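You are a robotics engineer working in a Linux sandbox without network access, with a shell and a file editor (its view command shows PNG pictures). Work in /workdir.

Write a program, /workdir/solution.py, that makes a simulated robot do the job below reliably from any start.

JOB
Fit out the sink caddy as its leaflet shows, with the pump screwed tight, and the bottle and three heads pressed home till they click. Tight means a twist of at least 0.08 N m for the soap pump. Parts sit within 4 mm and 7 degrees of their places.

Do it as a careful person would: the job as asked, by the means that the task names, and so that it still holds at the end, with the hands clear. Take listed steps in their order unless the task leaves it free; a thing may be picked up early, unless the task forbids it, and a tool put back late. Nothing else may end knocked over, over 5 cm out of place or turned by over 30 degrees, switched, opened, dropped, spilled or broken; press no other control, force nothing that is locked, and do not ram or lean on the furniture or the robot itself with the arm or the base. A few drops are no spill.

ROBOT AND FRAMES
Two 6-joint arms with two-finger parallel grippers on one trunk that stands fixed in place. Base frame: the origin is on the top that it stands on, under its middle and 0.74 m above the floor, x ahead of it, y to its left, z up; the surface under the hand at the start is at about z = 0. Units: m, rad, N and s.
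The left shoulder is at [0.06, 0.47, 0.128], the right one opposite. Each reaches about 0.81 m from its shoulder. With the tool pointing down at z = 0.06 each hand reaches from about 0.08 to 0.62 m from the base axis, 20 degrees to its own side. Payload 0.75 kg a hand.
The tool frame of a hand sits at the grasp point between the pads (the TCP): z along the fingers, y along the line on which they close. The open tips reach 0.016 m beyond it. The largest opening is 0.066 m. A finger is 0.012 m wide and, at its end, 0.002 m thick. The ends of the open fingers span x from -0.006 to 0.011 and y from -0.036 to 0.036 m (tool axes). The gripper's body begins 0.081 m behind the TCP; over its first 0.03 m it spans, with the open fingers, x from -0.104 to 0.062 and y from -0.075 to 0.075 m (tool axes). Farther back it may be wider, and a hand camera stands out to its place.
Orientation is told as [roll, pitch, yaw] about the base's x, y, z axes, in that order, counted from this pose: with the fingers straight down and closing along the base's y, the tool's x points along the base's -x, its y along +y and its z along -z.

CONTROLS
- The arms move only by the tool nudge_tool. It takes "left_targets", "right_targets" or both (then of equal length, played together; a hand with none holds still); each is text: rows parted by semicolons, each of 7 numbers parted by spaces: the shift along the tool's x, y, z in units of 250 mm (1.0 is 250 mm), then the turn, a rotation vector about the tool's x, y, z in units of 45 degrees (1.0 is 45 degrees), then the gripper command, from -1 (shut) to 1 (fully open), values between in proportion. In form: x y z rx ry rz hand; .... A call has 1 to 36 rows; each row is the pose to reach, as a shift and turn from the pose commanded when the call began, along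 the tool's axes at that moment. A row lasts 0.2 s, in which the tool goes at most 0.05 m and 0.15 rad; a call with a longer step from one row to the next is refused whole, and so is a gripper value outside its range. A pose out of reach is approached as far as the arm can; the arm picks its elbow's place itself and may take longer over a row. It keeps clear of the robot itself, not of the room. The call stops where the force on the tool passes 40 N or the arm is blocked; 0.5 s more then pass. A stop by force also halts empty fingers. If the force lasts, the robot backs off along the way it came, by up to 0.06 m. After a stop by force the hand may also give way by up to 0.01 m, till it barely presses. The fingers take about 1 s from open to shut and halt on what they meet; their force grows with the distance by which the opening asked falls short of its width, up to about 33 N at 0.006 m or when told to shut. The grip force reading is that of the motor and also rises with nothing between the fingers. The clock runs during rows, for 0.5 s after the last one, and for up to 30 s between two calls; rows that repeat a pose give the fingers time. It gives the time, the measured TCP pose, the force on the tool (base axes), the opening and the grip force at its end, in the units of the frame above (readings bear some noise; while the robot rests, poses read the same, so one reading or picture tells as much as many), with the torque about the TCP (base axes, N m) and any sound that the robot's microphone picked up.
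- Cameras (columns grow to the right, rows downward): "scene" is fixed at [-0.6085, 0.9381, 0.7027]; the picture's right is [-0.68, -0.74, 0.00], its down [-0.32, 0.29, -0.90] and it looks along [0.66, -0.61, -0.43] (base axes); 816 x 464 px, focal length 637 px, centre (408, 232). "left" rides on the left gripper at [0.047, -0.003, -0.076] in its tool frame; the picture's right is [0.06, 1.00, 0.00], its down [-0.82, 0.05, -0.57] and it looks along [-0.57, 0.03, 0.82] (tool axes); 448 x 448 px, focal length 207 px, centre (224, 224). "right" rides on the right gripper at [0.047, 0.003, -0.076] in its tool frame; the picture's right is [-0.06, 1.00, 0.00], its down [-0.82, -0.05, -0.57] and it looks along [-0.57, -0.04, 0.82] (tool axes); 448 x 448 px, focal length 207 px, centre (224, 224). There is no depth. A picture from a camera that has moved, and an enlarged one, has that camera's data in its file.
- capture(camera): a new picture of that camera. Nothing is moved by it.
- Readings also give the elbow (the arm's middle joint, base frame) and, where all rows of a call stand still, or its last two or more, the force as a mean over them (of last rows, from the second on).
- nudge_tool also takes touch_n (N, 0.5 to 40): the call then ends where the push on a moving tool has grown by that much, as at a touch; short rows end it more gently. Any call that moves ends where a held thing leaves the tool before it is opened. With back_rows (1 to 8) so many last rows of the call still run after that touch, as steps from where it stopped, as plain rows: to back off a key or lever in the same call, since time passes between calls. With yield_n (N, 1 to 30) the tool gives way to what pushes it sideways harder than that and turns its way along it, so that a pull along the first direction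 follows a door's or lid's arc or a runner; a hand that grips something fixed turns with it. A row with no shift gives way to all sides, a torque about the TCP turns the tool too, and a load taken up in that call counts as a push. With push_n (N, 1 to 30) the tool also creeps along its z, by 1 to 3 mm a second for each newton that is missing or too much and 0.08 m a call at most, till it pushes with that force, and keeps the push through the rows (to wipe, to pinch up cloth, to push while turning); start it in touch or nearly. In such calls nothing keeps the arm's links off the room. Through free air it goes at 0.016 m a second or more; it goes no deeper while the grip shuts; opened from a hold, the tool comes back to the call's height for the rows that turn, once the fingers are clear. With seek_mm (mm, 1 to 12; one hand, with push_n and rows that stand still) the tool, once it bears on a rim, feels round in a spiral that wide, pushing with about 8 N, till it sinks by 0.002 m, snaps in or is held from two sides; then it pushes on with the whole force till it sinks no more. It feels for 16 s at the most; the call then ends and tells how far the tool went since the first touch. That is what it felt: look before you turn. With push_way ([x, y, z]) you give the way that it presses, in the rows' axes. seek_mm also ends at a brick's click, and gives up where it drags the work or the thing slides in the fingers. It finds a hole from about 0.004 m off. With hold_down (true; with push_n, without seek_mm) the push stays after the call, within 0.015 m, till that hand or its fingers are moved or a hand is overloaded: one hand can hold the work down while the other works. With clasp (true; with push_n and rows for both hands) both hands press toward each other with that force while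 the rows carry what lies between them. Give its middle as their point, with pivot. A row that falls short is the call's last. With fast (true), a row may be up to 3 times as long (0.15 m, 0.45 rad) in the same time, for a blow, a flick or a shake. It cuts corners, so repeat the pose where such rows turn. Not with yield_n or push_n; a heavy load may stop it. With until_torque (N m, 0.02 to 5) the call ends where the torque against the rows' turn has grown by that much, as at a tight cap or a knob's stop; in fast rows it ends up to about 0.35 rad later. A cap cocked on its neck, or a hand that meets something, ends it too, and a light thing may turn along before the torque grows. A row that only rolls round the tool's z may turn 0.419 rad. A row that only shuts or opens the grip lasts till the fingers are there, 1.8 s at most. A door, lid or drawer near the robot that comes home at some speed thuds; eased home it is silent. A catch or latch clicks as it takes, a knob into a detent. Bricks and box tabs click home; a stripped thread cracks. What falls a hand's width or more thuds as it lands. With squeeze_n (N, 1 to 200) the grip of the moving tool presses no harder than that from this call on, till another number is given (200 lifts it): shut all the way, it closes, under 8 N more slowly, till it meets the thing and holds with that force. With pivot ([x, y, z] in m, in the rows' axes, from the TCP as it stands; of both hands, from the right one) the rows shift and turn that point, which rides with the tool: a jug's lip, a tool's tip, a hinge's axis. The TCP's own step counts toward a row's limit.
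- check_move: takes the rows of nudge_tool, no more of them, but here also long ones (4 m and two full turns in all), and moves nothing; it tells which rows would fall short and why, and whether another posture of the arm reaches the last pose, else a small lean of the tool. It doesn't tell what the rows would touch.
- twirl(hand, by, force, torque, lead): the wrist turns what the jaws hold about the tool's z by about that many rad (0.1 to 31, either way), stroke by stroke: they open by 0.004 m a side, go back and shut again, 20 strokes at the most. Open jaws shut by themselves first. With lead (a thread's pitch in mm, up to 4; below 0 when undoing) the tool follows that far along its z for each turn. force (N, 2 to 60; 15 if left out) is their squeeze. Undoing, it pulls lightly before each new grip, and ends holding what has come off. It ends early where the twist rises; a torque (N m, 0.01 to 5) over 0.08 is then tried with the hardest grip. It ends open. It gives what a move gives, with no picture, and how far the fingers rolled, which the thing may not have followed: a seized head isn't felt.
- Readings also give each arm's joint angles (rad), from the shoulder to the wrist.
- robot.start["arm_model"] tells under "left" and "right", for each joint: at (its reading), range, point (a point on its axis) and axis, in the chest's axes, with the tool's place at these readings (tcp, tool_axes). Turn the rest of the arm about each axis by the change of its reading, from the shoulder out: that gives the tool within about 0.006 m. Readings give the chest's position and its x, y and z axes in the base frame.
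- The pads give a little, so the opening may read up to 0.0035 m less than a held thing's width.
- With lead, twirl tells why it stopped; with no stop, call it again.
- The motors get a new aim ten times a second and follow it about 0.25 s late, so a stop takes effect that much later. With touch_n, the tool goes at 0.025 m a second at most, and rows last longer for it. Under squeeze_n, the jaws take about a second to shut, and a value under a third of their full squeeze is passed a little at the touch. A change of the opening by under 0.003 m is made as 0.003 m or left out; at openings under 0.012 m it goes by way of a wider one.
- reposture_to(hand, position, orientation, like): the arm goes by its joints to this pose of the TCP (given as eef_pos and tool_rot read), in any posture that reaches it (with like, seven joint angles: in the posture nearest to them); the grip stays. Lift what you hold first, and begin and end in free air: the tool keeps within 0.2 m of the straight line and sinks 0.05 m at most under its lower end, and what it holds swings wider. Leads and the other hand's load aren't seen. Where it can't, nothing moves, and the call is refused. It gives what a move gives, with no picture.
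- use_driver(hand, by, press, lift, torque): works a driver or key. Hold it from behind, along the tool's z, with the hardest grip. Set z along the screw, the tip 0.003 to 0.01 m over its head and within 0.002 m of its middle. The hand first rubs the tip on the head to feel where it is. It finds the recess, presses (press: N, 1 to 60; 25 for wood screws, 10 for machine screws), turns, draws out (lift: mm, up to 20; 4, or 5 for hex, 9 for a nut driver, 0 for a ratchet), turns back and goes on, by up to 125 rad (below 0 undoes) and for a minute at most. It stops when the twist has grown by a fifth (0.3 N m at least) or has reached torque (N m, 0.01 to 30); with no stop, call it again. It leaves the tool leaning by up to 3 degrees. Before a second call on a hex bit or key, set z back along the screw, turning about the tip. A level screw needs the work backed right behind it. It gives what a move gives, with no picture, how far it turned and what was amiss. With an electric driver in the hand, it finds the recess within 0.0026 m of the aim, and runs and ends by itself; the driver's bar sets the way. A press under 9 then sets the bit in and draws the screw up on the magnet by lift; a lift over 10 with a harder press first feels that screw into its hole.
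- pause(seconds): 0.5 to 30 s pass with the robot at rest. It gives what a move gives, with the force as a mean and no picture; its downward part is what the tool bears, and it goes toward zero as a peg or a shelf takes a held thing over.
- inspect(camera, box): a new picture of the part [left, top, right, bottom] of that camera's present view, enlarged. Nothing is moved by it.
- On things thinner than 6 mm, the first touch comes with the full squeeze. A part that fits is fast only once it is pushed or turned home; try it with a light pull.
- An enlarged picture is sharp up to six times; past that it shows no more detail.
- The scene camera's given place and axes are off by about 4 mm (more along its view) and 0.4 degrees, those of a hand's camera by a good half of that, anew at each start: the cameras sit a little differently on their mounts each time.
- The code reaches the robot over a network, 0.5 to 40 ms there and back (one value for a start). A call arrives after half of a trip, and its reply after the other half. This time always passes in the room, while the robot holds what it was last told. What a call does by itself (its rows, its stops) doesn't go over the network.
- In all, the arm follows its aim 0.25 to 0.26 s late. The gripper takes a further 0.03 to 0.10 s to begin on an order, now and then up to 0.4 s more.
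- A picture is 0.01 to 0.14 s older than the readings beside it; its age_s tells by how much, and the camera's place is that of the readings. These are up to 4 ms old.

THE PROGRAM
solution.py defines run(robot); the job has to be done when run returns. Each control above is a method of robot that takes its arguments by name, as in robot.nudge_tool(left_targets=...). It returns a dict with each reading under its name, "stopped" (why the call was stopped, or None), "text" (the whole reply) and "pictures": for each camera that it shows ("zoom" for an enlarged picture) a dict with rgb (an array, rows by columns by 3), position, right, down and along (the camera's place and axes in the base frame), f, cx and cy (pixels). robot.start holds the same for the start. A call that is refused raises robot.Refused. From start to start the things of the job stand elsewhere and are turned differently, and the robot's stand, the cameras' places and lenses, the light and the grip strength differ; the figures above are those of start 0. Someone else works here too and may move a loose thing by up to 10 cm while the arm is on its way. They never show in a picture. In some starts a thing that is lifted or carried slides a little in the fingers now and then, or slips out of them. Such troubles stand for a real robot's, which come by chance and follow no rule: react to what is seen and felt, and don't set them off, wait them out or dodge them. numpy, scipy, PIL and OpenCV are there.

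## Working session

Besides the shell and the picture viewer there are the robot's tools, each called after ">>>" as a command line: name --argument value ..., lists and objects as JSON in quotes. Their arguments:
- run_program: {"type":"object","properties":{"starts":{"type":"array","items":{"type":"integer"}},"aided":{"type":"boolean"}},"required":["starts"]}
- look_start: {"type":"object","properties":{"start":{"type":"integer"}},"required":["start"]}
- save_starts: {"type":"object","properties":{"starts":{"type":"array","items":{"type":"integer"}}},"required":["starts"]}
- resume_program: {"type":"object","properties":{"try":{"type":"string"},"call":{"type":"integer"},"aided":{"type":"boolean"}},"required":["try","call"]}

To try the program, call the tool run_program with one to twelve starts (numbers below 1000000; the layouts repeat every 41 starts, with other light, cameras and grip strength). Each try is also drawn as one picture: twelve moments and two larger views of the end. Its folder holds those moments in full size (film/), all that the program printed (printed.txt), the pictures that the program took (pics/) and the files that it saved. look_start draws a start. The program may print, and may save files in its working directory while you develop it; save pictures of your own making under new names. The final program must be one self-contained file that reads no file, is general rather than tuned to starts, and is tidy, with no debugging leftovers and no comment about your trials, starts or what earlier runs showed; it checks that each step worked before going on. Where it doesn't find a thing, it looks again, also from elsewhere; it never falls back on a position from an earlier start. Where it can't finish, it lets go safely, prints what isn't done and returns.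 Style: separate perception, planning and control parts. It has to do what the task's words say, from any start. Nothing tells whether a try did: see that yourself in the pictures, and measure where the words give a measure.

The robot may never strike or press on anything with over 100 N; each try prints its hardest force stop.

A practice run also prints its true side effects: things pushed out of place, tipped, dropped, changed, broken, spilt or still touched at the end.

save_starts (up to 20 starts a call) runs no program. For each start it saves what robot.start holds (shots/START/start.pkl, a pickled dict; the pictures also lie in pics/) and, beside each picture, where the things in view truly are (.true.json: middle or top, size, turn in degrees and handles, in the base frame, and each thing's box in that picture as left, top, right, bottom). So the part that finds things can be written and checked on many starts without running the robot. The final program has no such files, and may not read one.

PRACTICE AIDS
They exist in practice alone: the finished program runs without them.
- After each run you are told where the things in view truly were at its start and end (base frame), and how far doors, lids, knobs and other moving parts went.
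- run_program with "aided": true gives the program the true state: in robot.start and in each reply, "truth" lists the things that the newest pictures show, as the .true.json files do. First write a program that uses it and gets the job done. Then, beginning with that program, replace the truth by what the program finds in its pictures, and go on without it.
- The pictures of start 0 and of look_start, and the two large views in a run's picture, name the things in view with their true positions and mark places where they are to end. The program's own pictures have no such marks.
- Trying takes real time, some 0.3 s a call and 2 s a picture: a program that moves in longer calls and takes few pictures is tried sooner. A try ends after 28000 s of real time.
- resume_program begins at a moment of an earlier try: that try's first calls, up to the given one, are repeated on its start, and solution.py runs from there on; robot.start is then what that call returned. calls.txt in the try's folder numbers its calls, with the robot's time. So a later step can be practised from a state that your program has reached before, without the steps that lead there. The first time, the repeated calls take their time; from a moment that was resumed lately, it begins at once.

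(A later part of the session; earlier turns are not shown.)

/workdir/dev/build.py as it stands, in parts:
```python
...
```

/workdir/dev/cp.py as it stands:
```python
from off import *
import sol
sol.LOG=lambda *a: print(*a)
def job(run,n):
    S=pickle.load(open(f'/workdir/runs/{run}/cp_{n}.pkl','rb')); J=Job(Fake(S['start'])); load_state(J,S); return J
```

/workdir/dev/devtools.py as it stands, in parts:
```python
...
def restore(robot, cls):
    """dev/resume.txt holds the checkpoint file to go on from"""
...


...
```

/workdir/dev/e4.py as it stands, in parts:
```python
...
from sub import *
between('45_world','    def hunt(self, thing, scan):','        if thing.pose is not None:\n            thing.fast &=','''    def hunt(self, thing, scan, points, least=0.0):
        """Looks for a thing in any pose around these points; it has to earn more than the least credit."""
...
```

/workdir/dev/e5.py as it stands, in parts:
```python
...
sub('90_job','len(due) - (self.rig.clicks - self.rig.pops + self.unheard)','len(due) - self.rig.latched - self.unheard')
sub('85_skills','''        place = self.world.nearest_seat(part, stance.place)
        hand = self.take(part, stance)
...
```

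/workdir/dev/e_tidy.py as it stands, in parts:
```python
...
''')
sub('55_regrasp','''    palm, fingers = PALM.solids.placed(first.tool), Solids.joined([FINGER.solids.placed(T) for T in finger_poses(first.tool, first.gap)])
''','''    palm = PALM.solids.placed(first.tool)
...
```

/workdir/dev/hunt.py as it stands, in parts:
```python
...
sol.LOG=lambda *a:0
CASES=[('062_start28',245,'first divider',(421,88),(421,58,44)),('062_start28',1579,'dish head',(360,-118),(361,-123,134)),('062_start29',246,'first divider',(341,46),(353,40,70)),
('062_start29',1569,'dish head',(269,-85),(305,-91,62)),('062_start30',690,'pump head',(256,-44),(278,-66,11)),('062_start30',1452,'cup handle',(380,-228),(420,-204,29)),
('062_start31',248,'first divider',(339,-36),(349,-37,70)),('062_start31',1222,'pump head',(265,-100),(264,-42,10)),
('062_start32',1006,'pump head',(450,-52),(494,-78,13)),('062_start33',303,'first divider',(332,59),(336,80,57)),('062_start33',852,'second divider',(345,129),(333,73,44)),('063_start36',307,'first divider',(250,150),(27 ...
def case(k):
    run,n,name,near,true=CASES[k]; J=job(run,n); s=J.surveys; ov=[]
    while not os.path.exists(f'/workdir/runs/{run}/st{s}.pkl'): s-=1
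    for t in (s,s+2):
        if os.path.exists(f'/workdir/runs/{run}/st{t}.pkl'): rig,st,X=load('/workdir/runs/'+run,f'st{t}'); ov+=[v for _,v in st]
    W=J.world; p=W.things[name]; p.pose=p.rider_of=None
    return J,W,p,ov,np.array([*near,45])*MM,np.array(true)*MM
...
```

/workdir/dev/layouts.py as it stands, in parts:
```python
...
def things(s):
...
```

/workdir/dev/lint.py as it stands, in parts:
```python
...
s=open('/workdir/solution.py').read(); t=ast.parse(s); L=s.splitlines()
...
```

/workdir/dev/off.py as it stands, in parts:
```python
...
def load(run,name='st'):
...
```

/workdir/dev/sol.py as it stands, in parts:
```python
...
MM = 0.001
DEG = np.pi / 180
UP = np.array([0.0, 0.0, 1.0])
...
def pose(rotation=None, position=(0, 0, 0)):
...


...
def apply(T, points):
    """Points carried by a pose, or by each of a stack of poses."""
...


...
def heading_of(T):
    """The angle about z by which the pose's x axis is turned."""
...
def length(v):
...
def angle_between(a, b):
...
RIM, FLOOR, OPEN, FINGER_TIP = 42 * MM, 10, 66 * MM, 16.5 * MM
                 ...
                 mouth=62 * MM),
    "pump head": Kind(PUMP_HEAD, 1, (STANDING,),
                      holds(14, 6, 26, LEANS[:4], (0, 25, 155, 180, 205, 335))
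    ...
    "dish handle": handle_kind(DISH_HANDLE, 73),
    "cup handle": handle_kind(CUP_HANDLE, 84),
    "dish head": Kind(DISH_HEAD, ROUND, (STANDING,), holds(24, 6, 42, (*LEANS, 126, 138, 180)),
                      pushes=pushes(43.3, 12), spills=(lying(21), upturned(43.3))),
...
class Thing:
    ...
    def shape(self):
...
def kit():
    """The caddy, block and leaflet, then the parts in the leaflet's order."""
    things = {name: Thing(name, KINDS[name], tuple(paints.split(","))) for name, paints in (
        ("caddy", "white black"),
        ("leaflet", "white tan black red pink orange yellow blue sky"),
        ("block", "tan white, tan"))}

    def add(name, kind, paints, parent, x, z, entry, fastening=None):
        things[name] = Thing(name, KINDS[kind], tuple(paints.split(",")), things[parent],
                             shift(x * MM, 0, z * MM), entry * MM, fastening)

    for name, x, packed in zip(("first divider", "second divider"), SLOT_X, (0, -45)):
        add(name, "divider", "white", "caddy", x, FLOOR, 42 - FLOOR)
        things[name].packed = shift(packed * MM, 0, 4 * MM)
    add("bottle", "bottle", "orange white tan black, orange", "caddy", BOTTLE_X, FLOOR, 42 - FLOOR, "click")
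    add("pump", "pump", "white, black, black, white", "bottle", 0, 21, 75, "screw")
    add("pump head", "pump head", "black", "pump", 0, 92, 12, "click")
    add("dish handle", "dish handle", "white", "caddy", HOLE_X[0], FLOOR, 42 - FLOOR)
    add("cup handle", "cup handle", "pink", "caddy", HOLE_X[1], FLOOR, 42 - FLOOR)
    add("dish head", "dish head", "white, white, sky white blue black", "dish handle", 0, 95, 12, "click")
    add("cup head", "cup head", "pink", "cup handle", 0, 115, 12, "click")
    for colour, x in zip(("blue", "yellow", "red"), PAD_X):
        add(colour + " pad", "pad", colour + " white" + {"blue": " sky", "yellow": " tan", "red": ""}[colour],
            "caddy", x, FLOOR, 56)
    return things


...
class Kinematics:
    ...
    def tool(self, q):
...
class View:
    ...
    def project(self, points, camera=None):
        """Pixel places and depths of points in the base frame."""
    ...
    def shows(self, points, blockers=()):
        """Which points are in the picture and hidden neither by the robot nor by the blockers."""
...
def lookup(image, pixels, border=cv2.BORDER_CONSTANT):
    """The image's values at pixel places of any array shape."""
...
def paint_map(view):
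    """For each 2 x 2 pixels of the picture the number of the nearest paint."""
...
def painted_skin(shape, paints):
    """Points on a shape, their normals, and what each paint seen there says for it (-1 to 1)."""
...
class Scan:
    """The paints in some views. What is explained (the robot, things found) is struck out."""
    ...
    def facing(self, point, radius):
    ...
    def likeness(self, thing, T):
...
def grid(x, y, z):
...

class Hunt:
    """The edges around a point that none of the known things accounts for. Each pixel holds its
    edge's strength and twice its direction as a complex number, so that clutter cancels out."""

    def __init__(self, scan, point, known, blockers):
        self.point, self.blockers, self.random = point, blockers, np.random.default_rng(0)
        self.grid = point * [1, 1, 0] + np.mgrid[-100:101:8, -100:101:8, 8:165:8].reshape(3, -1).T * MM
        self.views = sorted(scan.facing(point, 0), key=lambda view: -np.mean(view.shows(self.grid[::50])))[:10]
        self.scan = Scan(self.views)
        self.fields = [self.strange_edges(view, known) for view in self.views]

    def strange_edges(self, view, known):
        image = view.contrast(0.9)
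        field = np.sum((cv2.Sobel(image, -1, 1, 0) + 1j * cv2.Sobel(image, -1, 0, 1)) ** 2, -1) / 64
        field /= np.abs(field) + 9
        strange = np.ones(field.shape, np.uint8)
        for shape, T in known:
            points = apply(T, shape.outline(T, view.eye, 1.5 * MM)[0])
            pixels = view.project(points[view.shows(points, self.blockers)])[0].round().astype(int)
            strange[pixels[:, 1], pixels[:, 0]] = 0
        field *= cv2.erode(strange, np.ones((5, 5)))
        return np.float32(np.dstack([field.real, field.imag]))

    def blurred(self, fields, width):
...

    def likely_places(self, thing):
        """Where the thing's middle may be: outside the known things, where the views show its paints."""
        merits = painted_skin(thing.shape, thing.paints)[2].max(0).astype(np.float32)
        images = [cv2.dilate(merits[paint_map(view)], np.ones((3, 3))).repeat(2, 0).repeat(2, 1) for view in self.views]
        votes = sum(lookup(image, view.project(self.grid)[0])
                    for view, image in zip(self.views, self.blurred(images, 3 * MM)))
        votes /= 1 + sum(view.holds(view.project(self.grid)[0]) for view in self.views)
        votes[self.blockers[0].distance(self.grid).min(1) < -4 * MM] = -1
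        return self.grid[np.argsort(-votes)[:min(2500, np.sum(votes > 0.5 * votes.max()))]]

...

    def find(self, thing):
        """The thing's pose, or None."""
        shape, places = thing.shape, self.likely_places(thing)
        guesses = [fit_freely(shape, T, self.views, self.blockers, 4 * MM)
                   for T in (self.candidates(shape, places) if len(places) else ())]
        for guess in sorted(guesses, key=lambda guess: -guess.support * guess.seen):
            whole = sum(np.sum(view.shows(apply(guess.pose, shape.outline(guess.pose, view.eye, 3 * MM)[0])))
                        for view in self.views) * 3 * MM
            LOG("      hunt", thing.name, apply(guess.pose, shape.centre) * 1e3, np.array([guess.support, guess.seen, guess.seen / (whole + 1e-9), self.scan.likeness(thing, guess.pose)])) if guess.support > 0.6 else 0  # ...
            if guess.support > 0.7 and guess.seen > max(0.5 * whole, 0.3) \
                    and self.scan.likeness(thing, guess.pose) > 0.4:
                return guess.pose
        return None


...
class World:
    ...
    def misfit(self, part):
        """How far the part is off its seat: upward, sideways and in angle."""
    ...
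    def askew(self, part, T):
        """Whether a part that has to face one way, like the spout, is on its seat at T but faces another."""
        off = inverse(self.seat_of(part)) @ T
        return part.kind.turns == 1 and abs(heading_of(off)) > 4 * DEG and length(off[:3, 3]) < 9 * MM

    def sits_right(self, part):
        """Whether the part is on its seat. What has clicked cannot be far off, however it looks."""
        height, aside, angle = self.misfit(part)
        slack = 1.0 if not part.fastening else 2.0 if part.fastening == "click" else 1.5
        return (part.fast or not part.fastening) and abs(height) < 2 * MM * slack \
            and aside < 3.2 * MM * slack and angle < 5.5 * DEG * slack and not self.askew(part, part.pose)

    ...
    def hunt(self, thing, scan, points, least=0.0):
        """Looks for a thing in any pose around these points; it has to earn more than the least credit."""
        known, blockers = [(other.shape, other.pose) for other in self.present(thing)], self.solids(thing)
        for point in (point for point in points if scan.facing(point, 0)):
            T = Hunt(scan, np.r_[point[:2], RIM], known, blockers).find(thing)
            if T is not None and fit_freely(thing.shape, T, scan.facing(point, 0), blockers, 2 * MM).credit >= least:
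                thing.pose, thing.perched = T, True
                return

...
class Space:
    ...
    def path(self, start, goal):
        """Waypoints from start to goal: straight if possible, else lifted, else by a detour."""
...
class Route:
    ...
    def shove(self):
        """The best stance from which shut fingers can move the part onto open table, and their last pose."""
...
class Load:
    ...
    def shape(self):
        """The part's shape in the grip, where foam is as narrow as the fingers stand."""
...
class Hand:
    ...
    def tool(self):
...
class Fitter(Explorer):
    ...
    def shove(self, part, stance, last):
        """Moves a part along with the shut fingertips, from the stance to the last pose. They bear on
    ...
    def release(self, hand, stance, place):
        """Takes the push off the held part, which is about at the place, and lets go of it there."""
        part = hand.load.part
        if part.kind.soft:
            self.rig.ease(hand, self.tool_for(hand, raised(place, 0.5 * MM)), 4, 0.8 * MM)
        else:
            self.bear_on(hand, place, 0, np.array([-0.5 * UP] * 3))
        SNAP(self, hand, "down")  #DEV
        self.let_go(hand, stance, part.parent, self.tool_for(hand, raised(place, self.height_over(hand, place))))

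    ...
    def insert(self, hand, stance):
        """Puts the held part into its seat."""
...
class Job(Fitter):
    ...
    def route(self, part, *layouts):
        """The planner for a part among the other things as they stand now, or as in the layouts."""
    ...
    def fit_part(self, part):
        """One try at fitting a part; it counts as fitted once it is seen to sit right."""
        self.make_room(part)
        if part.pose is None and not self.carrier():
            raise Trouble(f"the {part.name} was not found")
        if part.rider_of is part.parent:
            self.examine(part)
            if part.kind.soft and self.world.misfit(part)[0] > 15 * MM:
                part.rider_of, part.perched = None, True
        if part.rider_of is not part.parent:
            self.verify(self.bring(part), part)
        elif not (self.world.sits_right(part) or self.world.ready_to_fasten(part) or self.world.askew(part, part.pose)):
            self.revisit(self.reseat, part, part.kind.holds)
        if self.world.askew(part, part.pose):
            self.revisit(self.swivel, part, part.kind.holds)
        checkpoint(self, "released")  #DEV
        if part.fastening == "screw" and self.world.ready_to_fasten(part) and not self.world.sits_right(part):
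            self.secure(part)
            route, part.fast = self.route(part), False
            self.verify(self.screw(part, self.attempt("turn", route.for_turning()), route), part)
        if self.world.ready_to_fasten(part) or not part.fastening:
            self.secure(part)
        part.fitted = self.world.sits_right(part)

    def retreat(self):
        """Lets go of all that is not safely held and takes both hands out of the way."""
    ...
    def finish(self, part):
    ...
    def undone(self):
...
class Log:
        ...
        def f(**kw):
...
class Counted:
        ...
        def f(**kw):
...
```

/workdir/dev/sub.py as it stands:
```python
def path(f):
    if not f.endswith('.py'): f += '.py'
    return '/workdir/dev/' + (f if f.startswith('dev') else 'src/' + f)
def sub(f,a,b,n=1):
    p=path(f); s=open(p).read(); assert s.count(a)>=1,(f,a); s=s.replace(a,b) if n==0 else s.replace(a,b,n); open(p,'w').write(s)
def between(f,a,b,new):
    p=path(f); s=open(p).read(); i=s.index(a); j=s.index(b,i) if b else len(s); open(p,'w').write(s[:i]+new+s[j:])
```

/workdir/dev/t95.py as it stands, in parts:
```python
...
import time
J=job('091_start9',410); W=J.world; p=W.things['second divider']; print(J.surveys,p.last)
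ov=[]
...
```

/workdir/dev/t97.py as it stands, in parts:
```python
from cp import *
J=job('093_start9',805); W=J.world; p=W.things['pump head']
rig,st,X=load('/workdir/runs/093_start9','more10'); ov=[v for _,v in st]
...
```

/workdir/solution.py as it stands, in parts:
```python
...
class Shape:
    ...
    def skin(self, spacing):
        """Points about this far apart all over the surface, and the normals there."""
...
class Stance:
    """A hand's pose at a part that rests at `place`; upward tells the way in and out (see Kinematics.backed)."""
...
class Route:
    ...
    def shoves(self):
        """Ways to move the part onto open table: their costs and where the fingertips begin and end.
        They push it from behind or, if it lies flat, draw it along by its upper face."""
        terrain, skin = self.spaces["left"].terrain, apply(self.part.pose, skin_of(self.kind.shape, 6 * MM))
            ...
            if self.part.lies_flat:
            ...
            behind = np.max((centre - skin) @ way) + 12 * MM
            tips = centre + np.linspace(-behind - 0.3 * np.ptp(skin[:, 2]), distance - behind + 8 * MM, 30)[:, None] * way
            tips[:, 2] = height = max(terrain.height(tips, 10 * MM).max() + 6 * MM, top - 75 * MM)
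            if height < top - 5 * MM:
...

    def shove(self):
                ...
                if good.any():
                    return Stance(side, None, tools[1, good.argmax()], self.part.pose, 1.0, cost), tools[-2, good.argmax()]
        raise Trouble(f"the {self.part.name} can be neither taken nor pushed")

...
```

View /workdir/dev/m.png

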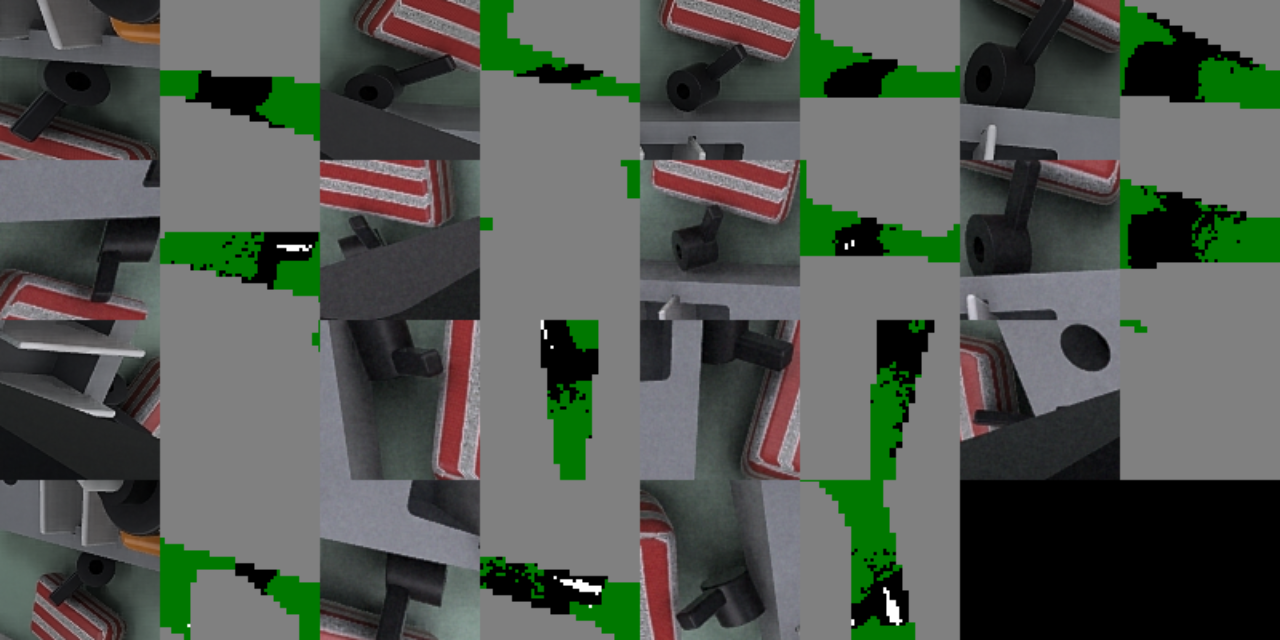

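```bash
cd /workdir && cp dev/sol.py dev/sol_old.py 2>/dev/null; cat > dev/t98.py <<'E'
from cp import *
import time
sol.LOG=lambda *a:0
CASES=[('062_start28',245,'first divider',(421,88),(421,58,44)),('062_start28',1579,'dish head',(360,-118),(361,-123,134)),('062_start29',246,'first divider',(341,46),(353,40,70)),
('062_start29',1569,'dish head',(269,-85),(305,-91,62)),('062_start30',690,'pump head',(256,-44),(278,-66,11)),('062_start30',1452,'cup handle',(380,-228),(420,-204,29)),
('062_start31',248,'first divider',(339,-36),(349,-37,70)),('062_start31',1222,'pump head',(265,-100),(264,-42,10)),
('062_start32',1006,'pump head',(450,-52),(494,-78,13)),('062_start33',303,'first divider',(332,59),(336,80,57)),('062_start33',852,'second divider',(345,129),(333,73,44)),('063_start36',307,'first divider',(250,150),(274,178,35)),
('091_start9',410,'second divider',(370,64),(373,68,24)),('093_start9',805,'pump head',(358,20),(370,-5,15)),('093_start9',935,'pump head',(358,20),(370,-5,15)),('093_start33',895,'pump head',(240,-214),(257,-215,48)),('093_start37',939,'pump head',(290,161),(281,146,134))]
def case(k):
    run,n,name,near,true=CASES[k]; J=job(run,n); s=J.surveys; ov=[]
    if os.path.exists(f'/workdir/runs/{run}/more{s}.pkl'): rig,st,X=load('/workdir/runs/'+run,f'more{s}'); ov=[v for _,v in st]
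    else:
        while not os.path.exists(f'/workdir/runs/{run}/st{s}.pkl'): s-=1
        for t in (s,s+2):
            if os.path.exists(f'/workdir/runs/{run}/st{t}.pkl'): rig,st,X=load('/workdir/runs/'+run,f'st{t}'); ov+=[v for _,v in st]
    W=J.world; p=W.things[name]; p.pose=p.rider_of=None
    return J,W,p,ov,np.array([*near,45])*MM,np.array(true)*MM
for k in map(int,sys.argv[1:]):
    try: J,W,p,ov,near,true=case(k)
    except Exception as e: print(k,'skip',repr(e)[:60]); continue
    scan=Scan([v for g in ov for v in g[1:]]); t0=time.time()
    W.hunt(p,scan,[near]); print(k,p.name,None if p.pose is None else '%.0f mm'%(length(apply(p.pose,p.shape.centre)-true)*1e3),'%.0fs'%(time.time()-t0),flush=True)
E
python3 dev/build.py >/dev/null; cd dev; (python3 t98.py 0 1 2 3 4 5 6 7 8 > /tmp/h1.txt 2>&1 & python3 t98.py 9 10 11 12 13 14 15 16 > /tmp/h2.txt 2>&1; wait); cat /tmp/h1.txt /tmp/h2.txt
```

```text
0 first divider 4 mm 12s
1 dish head 3 mm 33s
2 first divider 5 mm 6s
3 dish head 5 mm 20s
4 pump head None 7s
5 cup handle 6 mm 8s
6 first divider None 13s
7 pump head None 8s
8 pump head 1 mm 9s
9 first divider 2 mm 16s
10 second divider 2 mm 10s
11 first divider 3 mm 7s
12 second divider 1 mm 12s
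13 pump head None 9s
14 pump head None 8s
15 pump head None 8s
16 pump head 1 mm 8s
```

```bash
cd /workdir && cat > dev/e6.py <<'E'
import sys; sys.path.insert(0,'dev')
from sub import *
between('42_hunt','class Hunt:','    def strange_edges','''class Hunt:
    """The edges around a point that may be a thing's and that none of the known things accounts for. Each
    pixel holds its edge's strength and twice its direction as a complex number, so that clutter cancels out."""

    def __init__(self, thing, scan, point, known, blockers):
        self.thing, self.point, self.blockers, self.random = thing, point, blockers, np.random.default_rng(0)
        self.grid = point * [1, 1, 0] + np.mgrid[-100:101:8, -100:101:8, 8:165:8].reshape(3, -1).T * MM
        self.views = sorted(scan.facing(point, 0), key=lambda view: -np.mean(view.shows(self.grid[::50])))[:10]
        self.scan = Scan(self.views)
        merits = painted_skin(thing.shape, thing.paints)[2].max(0).astype(np.float32)
        self.merits = [cv2.dilate(merits[paint_map(view)], np.ones((3, 3))).repeat(2, 0).repeat(2, 1)
                       for view in self.views]
        self.fields = [self.strange_edges(view, known) * (cv2.dilate(merit, np.ones((3, 3))) > 0)[..., None]
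                       for view, merit in zip(self.views, self.merits)]

''')
between('42_hunt','    def likely_places','        votes /=','''    def likely_places(self):
        """Where the thing's middle may be: outside the known things, where the views show its paints."""
        votes = sum(lookup(image, view.project(self.grid)[0])
                    for view, image in zip(self.views, self.blurred(self.merits, 3 * MM)))
''')
sub('42_hunt','''    def find(self, thing):
        """The thing's pose, or None."""
        shape, places = thing.shape, self.likely_places(thing)
''','''    def find(self):
        """The thing's pose, or None."""
        thing, shape, places = self.thing, self.thing.shape, self.likely_places()
''')
sub('42_hunt','''                    and self.scan.likeness(thing, guess.pose) > 0.4:
''','''                    and self.scan.likeness(thing, guess.pose) > (0.15 if guess.seen > 0.9 * whole else 0.4):
''')
sub('45_world','Hunt(scan, np.r_[point[:2], RIM], known, blockers).find(thing)','Hunt(thing, scan, np.r_[point[:2], RIM], known, blockers).find()')
E
python3 dev/e6.py; python3 dev/build.py >/dev/null; cd dev; (python3 t98.py 0 1 2 3 4 5 6 7 8 > /tmp/h1.txt 2>&1 & python3 t98.py 9 10 11 12 13 14 15 16 > /tmp/h2.txt 2>&1; wait); cat /tmp/h1.txt /tmp/h2.txt
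```

```text
0 first divider 4 mm 12s
1 dish head 3 mm 34s
2 first divider 5 mm 6s
3 dish head 5 mm 20s
4 pump head None 7s
5 cup handle 6 mm 7s
6 first divider None 12s
7 pump head None 7s
8 pump head 1 mm 8s
9 first divider 2 mm 16s
10 second divider 2 mm 10s
11 first divider 3 mm 7s
12 second divider 1 mm 13s
13 pump head 11 mm 9s
14 pump head 11 mm 8s
15 pump head 0 mm 7s
16 pump head 1 mm 8s
```

```bash
cd /workdir && n=$(grep -n "DROP first divider" runs/093_start2/log.txt | cut -d: -f1); sed -n "$n,+190p" runs/093_start2/log.txt | grep -v "confirm\|caddy sup\|check_move\|candidate\|CHECKP\|call " | cut -c1-150 | head -64
```

```text
DROP first divider [427.4  267.33 148.91]
TROUBLE 130 dropped on purpose 
   seek first divider None
   seek yellow pad None
      hunt first divider [442.66 301.15  25.79] [0.93 1.39 0.76 0.86]
   seek first divider [442.66 301.15  25.79]
   shove left lean 0 up 1.0 cost -0.55 [450.91 315.47  45.44]
   shove [ 0.64 -0.33  1.75] [-0.6  0.3  1.6]
TROUBLE 264 stopped in row 3 (left hand): the force on the tool changed by as much as was asked; the commanded pose now lies on the row's line, as far
   shove left lean 0 up 1.0 cost -0.48 [451.36 314.72  46.86]
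   shove [0.24 0.23 1.07] [ 0.5 -0.7  0.4]
TROUBLE 333 stopped in row 3 (left hand): the force on the tool changed by as much as was asked; the commanded pose now lies on the row's line, as far
   shove left lean 22 up 1.0 cost 0.45 [455.24 318.26  45.27]
   shove [ 0.19 -0.78  0.45] [ 0.7 -0.2  0.8]
   shoved [-0.62 -0.08 -5.2 ] [-2.6 -0.2  0.1]
TROUBLE 403 no way was found to bring the first divider to its place 
      hunt first divider [469.34 310.52  21.55] [0.98 0.49 0.99 1.  ]
   seek first divider [469.34 310.52  21.55]
   seek yellow pad None
   shove left lean 0 up 1.0 cost 0.19 [469.74 372.37  46.37]
   shove [0.41 1.14 0.97] [ 0.4 -0.2  0.7]
   shoved [-0.63  0.06  1.3 ] [-2.   1.3 -0.6]
TROUBLE 539 no way was found to bring the first divider to its place 
   seek first divider None
   seek yellow pad None
      hunt first divider [470.02 310.52  20.76] [0.91 1.8  0.87 0.96]
   seek first divider [470.02 310.52  20.76]
   shove left lean 0 up 1.0 cost -0.48 [470.26 248.42  46.33]
   shove [0.95 0.59 2.94] [0.6 0.4 0.6]
   shoved [ 1.    0.52 -0.39] [ 3.5 -0.4 -0.7]
TROUBLE 675 no way was found to bring the first divider to its place 
   seek first divider None
```

```bash
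cd /workdir && cat > dev/e7.py <<'E'
import sys; sys.path.insert(0,'dev')
from sub import *
sub('45_world','''    def sits_right(self, part):''','''    def caught(self, part):
        """Whether a part has caught on its parent, high up or far from upright, and has to be taken off again."""
        leaning = abs(part.pose[2, 2]) < np.cos(16 * DEG) and not part.guided
        return leaning and not part.fast or part.kind.soft and self.misfit(part)[0] > 15 * MM

    def sits_right(self, part):''')
sub('90_job','''            if part.kind.soft and self.world.misfit(part)[0] > 15 * MM:
''','''            if self.world.caught(part):
''')
E
python3 dev/e7.py; python3 dev/build.py; grep -n "CHECKPOINT pump head 1069" runs/093_start37/log.txt; grep -n "misfit" runs/09[12]_*/log.txt runs/088*/log.txt | awk -F'[][]' '{split($2,a," "); if (a[3]>8) print}' | cut -c1-120
```

```text
3402 lines
462:CHECKPOINT pump head 1069 t 1415.8 cpu 149
runs/091_start39/log.txt:442:   misfit [ 3.92  3.01 24.06]
runs/091_start9/log.txt:518:   misfit [7.78 1.32 8.08]
```

```bash
cd /workdir && sed -n 438,452p runs/091_start39/log.txt | cut -c1-130; cat > dev/e8.py <<'E'
import sys; sys.path.insert(0,'dev')
from sub import *
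sub('45_world','''        leaning = abs(part.pose[2, 2]) < np.cos(16 * DEG) and not part.guided
        return leaning and not part.fast or part.kind.soft and self.misfit(part)[0] > 15 * MM
''','''        if part.kind.soft:
            return self.misfit(part)[0] > 15 * MM
        return part.entry < 20 * MM and not part.fast and angle_between(part.pose[:3, 2], UP) > 15 * DEG
''')
sub('45_world','''        """Whether a part has caught on its parent, high up or far from upright, and has to be taken off again."""''',
'''        """Whether a pad has caught on a rim, or a head hangs aslant on its stub, and has to be taken off again."""''')
sub('45_world','''        return part.kind.turns == 1 and abs(heading_of(off)) > 4 * DEG and length(off[:3, 3]) < 9 * MM
''','''        return part.kind.turns == 1 and abs(heading_of(off)) > 4 * DEG and length(off[:3, 3]) < 9 * MM \\
            and angle_between(off[:3, 2], UP) < 15 * DEG
''')
E
python3 dev/e8.py; echo runs/093_start37/cp_1069.pkl > dev/resume.txt; cat > dev/x10.py <<'E'


# ---- dev: resume and finish only the part in turn ----
def run(robot):
    cv2.setNumThreads(1)
    job, resumed = restore(robot, Job)
    part = job.undone()[0]
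    try:
        job.finish(part); print("fitted", part.name)
    except Trouble as t: print("FAILED", t)
    job.retreat(); job.rig.robot.capture(camera="scene")
E
tail -25 dev/devtools.py; python3 dev/build.py dev/x10.py
```

```text
  [82] caddy sup 0.99 seen 1893 moved [ 0.1  0.2 -0. ] mm [-0.   0.   0.1] deg
  [83] caddy sup 0.99 seen 2511 moved [-0.   0.  -0.1] mm [-0. -0. -0.] deg
  [84] pump sup 0.91 seen 552 moved [-0.3 -0.2 -0. ] mm [-0.3  0.1  0.7] deg
  [85] pump head sup 0.96 seen 712 moved [-0.2  0.1 -0.2] mm [-0.4 -1.1  0.3] deg
   misfit [ 3.92  3.01 24.06]
   reseat right lean 4 up 0.0 cost 0.03 [226.63 -12.96 149.92]
  [86] pump head sup 1.00 seen 186 moved [-0.  -1.1  0.2] mm [0.1 0.1 0.1] deg
   call 876 check_move None {'every row is in reach': ''}
  [87] pump head sup 0.99 seen 166 moved [-0.  0.  0.] mm [ 0.6  0.3 -0.1] deg
   eased in [-0.13 -0.2   0.56] [-0.8  0.2  0.8]
   grasp gap 0.0241
   call 886 nudge_tool None {'heard': 'pop'}
   lifted 9.9 [ 0.4  0.1 -2.2]
   bear 2.0 [-0.39 -0.28  7.55] [ 0.5 -0.3  3.6] 0.0241
   bear 2.0 [0.15 0.24 7.53] [-1.2 -1.7  4.4] 0.0241

def load_state(ex, S):
    W = ex.world; W.edges = Edges(*S['edges']) if len(S['edges']) == 4 else Edges(-0.07, 0.68, *S['edges']); ex.surveys = S.get('surveys', 1)
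    for n, (T, r, *more) in S['things'].items():
        t = W.things[n]; t.sought = True; t.pose = T; t.rider_of = r and W.things[r]
        if more: t.packed, t.fitted, t.fast = (more + [False])[:3]
        else: t.fitted = bool(t.parent) and t.rider_of is t.parent
    for h in ex.hands:
        e, h.q, h.gap, h.aim, h.opening, h.adrift, l = S['hands'][h.side]; h.arm.set_errors(e)
        h.load = l and Load(W.things[l[0]], next((k for k in W.things[l[0]].kind.holds if np.allclose(k.tool, l[1][0])), Hold(*l[1])), l[2], l[3])
    ex.rig.clicks, ex.rig.pops, ex.unheard = S.get("clicks", (S.get("latches", 0), 0, 0)); ex.remap()


def MOVE(hand, reply):
    with open('moves.pkl', 'ab') as f: pickle.dump((hand.side, hand.aim, hand.q, hand.arm.droop(hand.q), hand.arm.jacobian(hand.q).T @ np.r_[hand.force, reply[hand.side + '_wrist_torque']], hand.force, bool(hand.load)), f)


def run(robot):
    cv2.setNumThreads(1); job, resumed = restore(robot, Job)
    if resumed: job.prepare = lambda: None
    job.work()
    print(*job.rig.robot.sounds)
    checkpoint(job, 'end')
    job.rig.robot.capture(camera='scene'); pickle.dump(job.rig.robot.truths, open('truths.pkl', 'wb'))
    LOG('END', job.rig.robot.n, job.rig.robot.last['t'], 'cpu %.0f' % time.process_time())
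3415 lines
```

>>> resume_program --try "093_start37" --call 1069 --aided true

```text
start 37: the program ran to its end; ended at 1548 s after 97 calls; force stops 0; side effects: none; picture: runs/094_start37/film.png
truly, at the start (base frame, m): sink caddy middle [0.29, 0.05, 0.021], turned -90.0 degrees; caddy divider middle [0.42, 0.422, 0.032], turned -79.0 degrees; caddy divider middle [0.429, 0.378, 0.032], turned -79.0 degrees; washing-up pad middle [0.241, 0.503, 0.013], turned 50.0 degrees; washing-up pad middle [0.221, 0.367, 0.013], turned 109.0 degrees; washing-up pad middle [0.286, 0.273, 0.013], turned 109.0 degrees; dish brush handle middle [0.293, -0.158, 0.054], turned -57.0 degrees; cup brush handle middle [0.233, -0.22, 0.064], turned -80.0 degrees; dish soap bottle middle [0.405, 0.041, 0.027], turned -131.0 degrees; soap pump middle [0.11, 0.245, 0.017], turned 114.0 degrees; pump head middle [0.196, 0.026, 0.011], turned -112.0 degrees; cup brush head middle [0.156, -0.063, 0.02], turned 112.0 degrees; packing block middle [0.429, 0.378, 0.034], turned -79.0 degrees; caddy leaflet middle [0.552, 0.025, 0.133], turned -94.0 degrees
truly, at the end (base frame, m): sink caddy middle [0.287, 0.051, 0.021], turned -89.0 degrees; caddy divider middle [0.287, 0.056, 0.038], turned 91.0 degrees; caddy divider middle [0.286, 0.09, 0.038], turned 91.0 degrees; washing-up pad middle [0.241, 0.503, 0.013], turned 50.0 degrees; washing-up pad middle [0.221, 0.367, 0.013], turned 109.0 degrees; washing-up pad middle [0.286, 0.273, 0.013], turned 109.0 degrees; dish brush handle middle [0.293, -0.158, 0.054], turned -57.0 degrees; cup brush handle middle [0.233, -0.22, 0.064], turned -80.0 degrees; dish soap bottle middle [0.286, 0.164, 0.058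], turned -89.0 degrees; soap pump middle [0.286, 0.164, 0.083], turned -89.0 degrees; pump head middle [0.286, 0.151, 0.133], turned -90.0 degrees; dish brush head middle [0.096, -0.33, 0.022], turned -10.0 degrees; cup brush head middle [0.156, -0.063, 0.02], turned 112.0 degrees; packing block middle [0.428, 0.379, 0.034], turned -79.0 degrees
fitted pump head
```

```bash
cd /workdir && : > dev/resume.txt; python3 dev/build.py final && python3 dev/lint.py; awk 'length>120{print FILENAME": "FNR": "length}' solution.py; wc solution.py; grep -n -i "DEV\|LOG(\|open(\|pickle\|truth\|start 0\|trial\|earlier run" solution.py | head; python3 -m pyflakes solution.py 2>&1 | head
```

```text
3231 lines
long: [(1980, 122), (1999, 123), (2595, 121)]
attrs never read set()
solution.py: 1980: 122
solution.py: 1999: 123
solution.py: 2595: 121
  3231  19562 163061 solution.py
831:    """The information matrix of a pose with these standard deviations along and about axes."""
883:        """Per sample: the miss (m), how well it is matched, its standard deviation, the point
979:    miss (in the camera's axes) into standard deviations."""
1054:# Each paint is a line in the space of log(R/G), log(B/G) and log(G), counted from the table's colour.
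1064:    """log(R/G), log(B/G) and log(G) for each 2 x 2 pixels."""
1066:    red, green, blue = np.moveaxis(np.log(cv2.GaussianBlur(small, (0, 0), 0.5) + 8), -1, 0)
python3.13: No module named pyflakes
```

```bash
cd /workdir && cat > dev/e9.py <<'E'
import sys; sys.path.insert(0,'dev')
from sub import *
sub('55_regrasp','''            tips = centre + np.linspace(-behind - 0.3 * np.ptp(skin[:, 2]), distance - behind + 8 * MM, 30)[:, None] * way
''','''            tips = centre + np.outer(np.linspace(-0.3 * np.ptp(skin[:, 2]), distance + 8 * MM, 30) - behind, way)
''')
sub('55_regrasp','''                    return Stance(side, None, tools[1, good.argmax()], self.part.pose, 1.0, cost), tools[-2, good.argmax()]
''','''                    begin, *_, end = tools[1:-1, good.argmax()]
                    return Stance(side, None, begin, self.part.pose, 1.0, cost), end
''')
E
python3 dev/e9.py; sed -n 2595p solution.py; sed -n 1,40p solution.py
```

```text
                best = max(best, self.fit_load(hand, views, T), key=lambda guess: guess.support + 0.05 * (guess is best))
"""Fits out the sink caddy in the order of its leaflet.

Perception fits known shapes to the edges in the pictures and calibrates both arms on the caddy.
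Planning chooses hands, grasps, regrasps and free paths. Control carries them out and checks them.
Poses are 4 x 4 matrices in the base frame (m, rad); shapes are given in mm.
"""
import itertools
from collections import Counter, namedtuple
from contextlib import suppress
from dataclasses import dataclass
from functools import cached_property, lru_cache

import cv2
import numpy as np
from scipy.optimize import least_squares
from scipy.spatial import ConvexHull
from scipy.spatial.transform import Rotation

MM = 0.001
DEG = np.pi / 180
UP = np.array([0.0, 0.0, 1.0])
SIDES = ("left", "right")


class Trouble(Exception):
    """A step did not work as planned; the caller looks again and decides what to do."""


class Stuck(Trouble):
    """A step did not work, although everything is where it was thought to be."""


class OutOfReach(Stuck):
    """The robot will not go to a pose."""


# A computation that runs into a dead end (nothing to choose from, a singular fit) counts as trouble, too.
SETBACKS = (Trouble, ArithmeticError, LookupError, ValueError, TypeError, cv2.error)
```

```bash
cd /workdir && cat > dev/e10.py <<'E'
import sys; sys.path.insert(0,'dev')
from sub import *
sub('85_skills','''key=lambda guess: guess.support + 0.05 * (guess is best))''','''key=lambda g: g.support + 0.05 * (g is best))''')
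E
python3 dev/e10.py; python3 dev/build.py >/dev/null; cd dev; python3 - <<'E'
from cp import *
J=job('090_start286',[int(f.split('_')[-1][:-4]) for f in sorted(glob.glob('/workdir/runs/090_start286/cp_*.pkl'))][0]) if glob.glob('/workdir/runs/090_start286/cp_*.pkl') else None
J=job('091_start9',410); p=J.world.things['second divider']; s,l=J.route(p).shove(); print(s.tool[:3,3],l[:3,3])
J=job('093_start2',[int(x.split()[-5]) for x in open('/workdir/runs/093_start2/log.txt') if x.startswith('CHECKPOINT first divider')][3]); p=J.world.things['first divider']; s,l=J.route(p).shove(); print(s.tool[:3,3],l[:3,3])
E
cd ..; python3 dev/build.py final && python3 dev/lint.py; cp -r dev/src dev/src_ctx16b
```

```text
[0.39 0.07 0.02] [0.43 0.08 0.02]
[0.45 0.31 0.04] [0.52 0.44 0.04]
3232 lines
long: []
attrs never read set()
```

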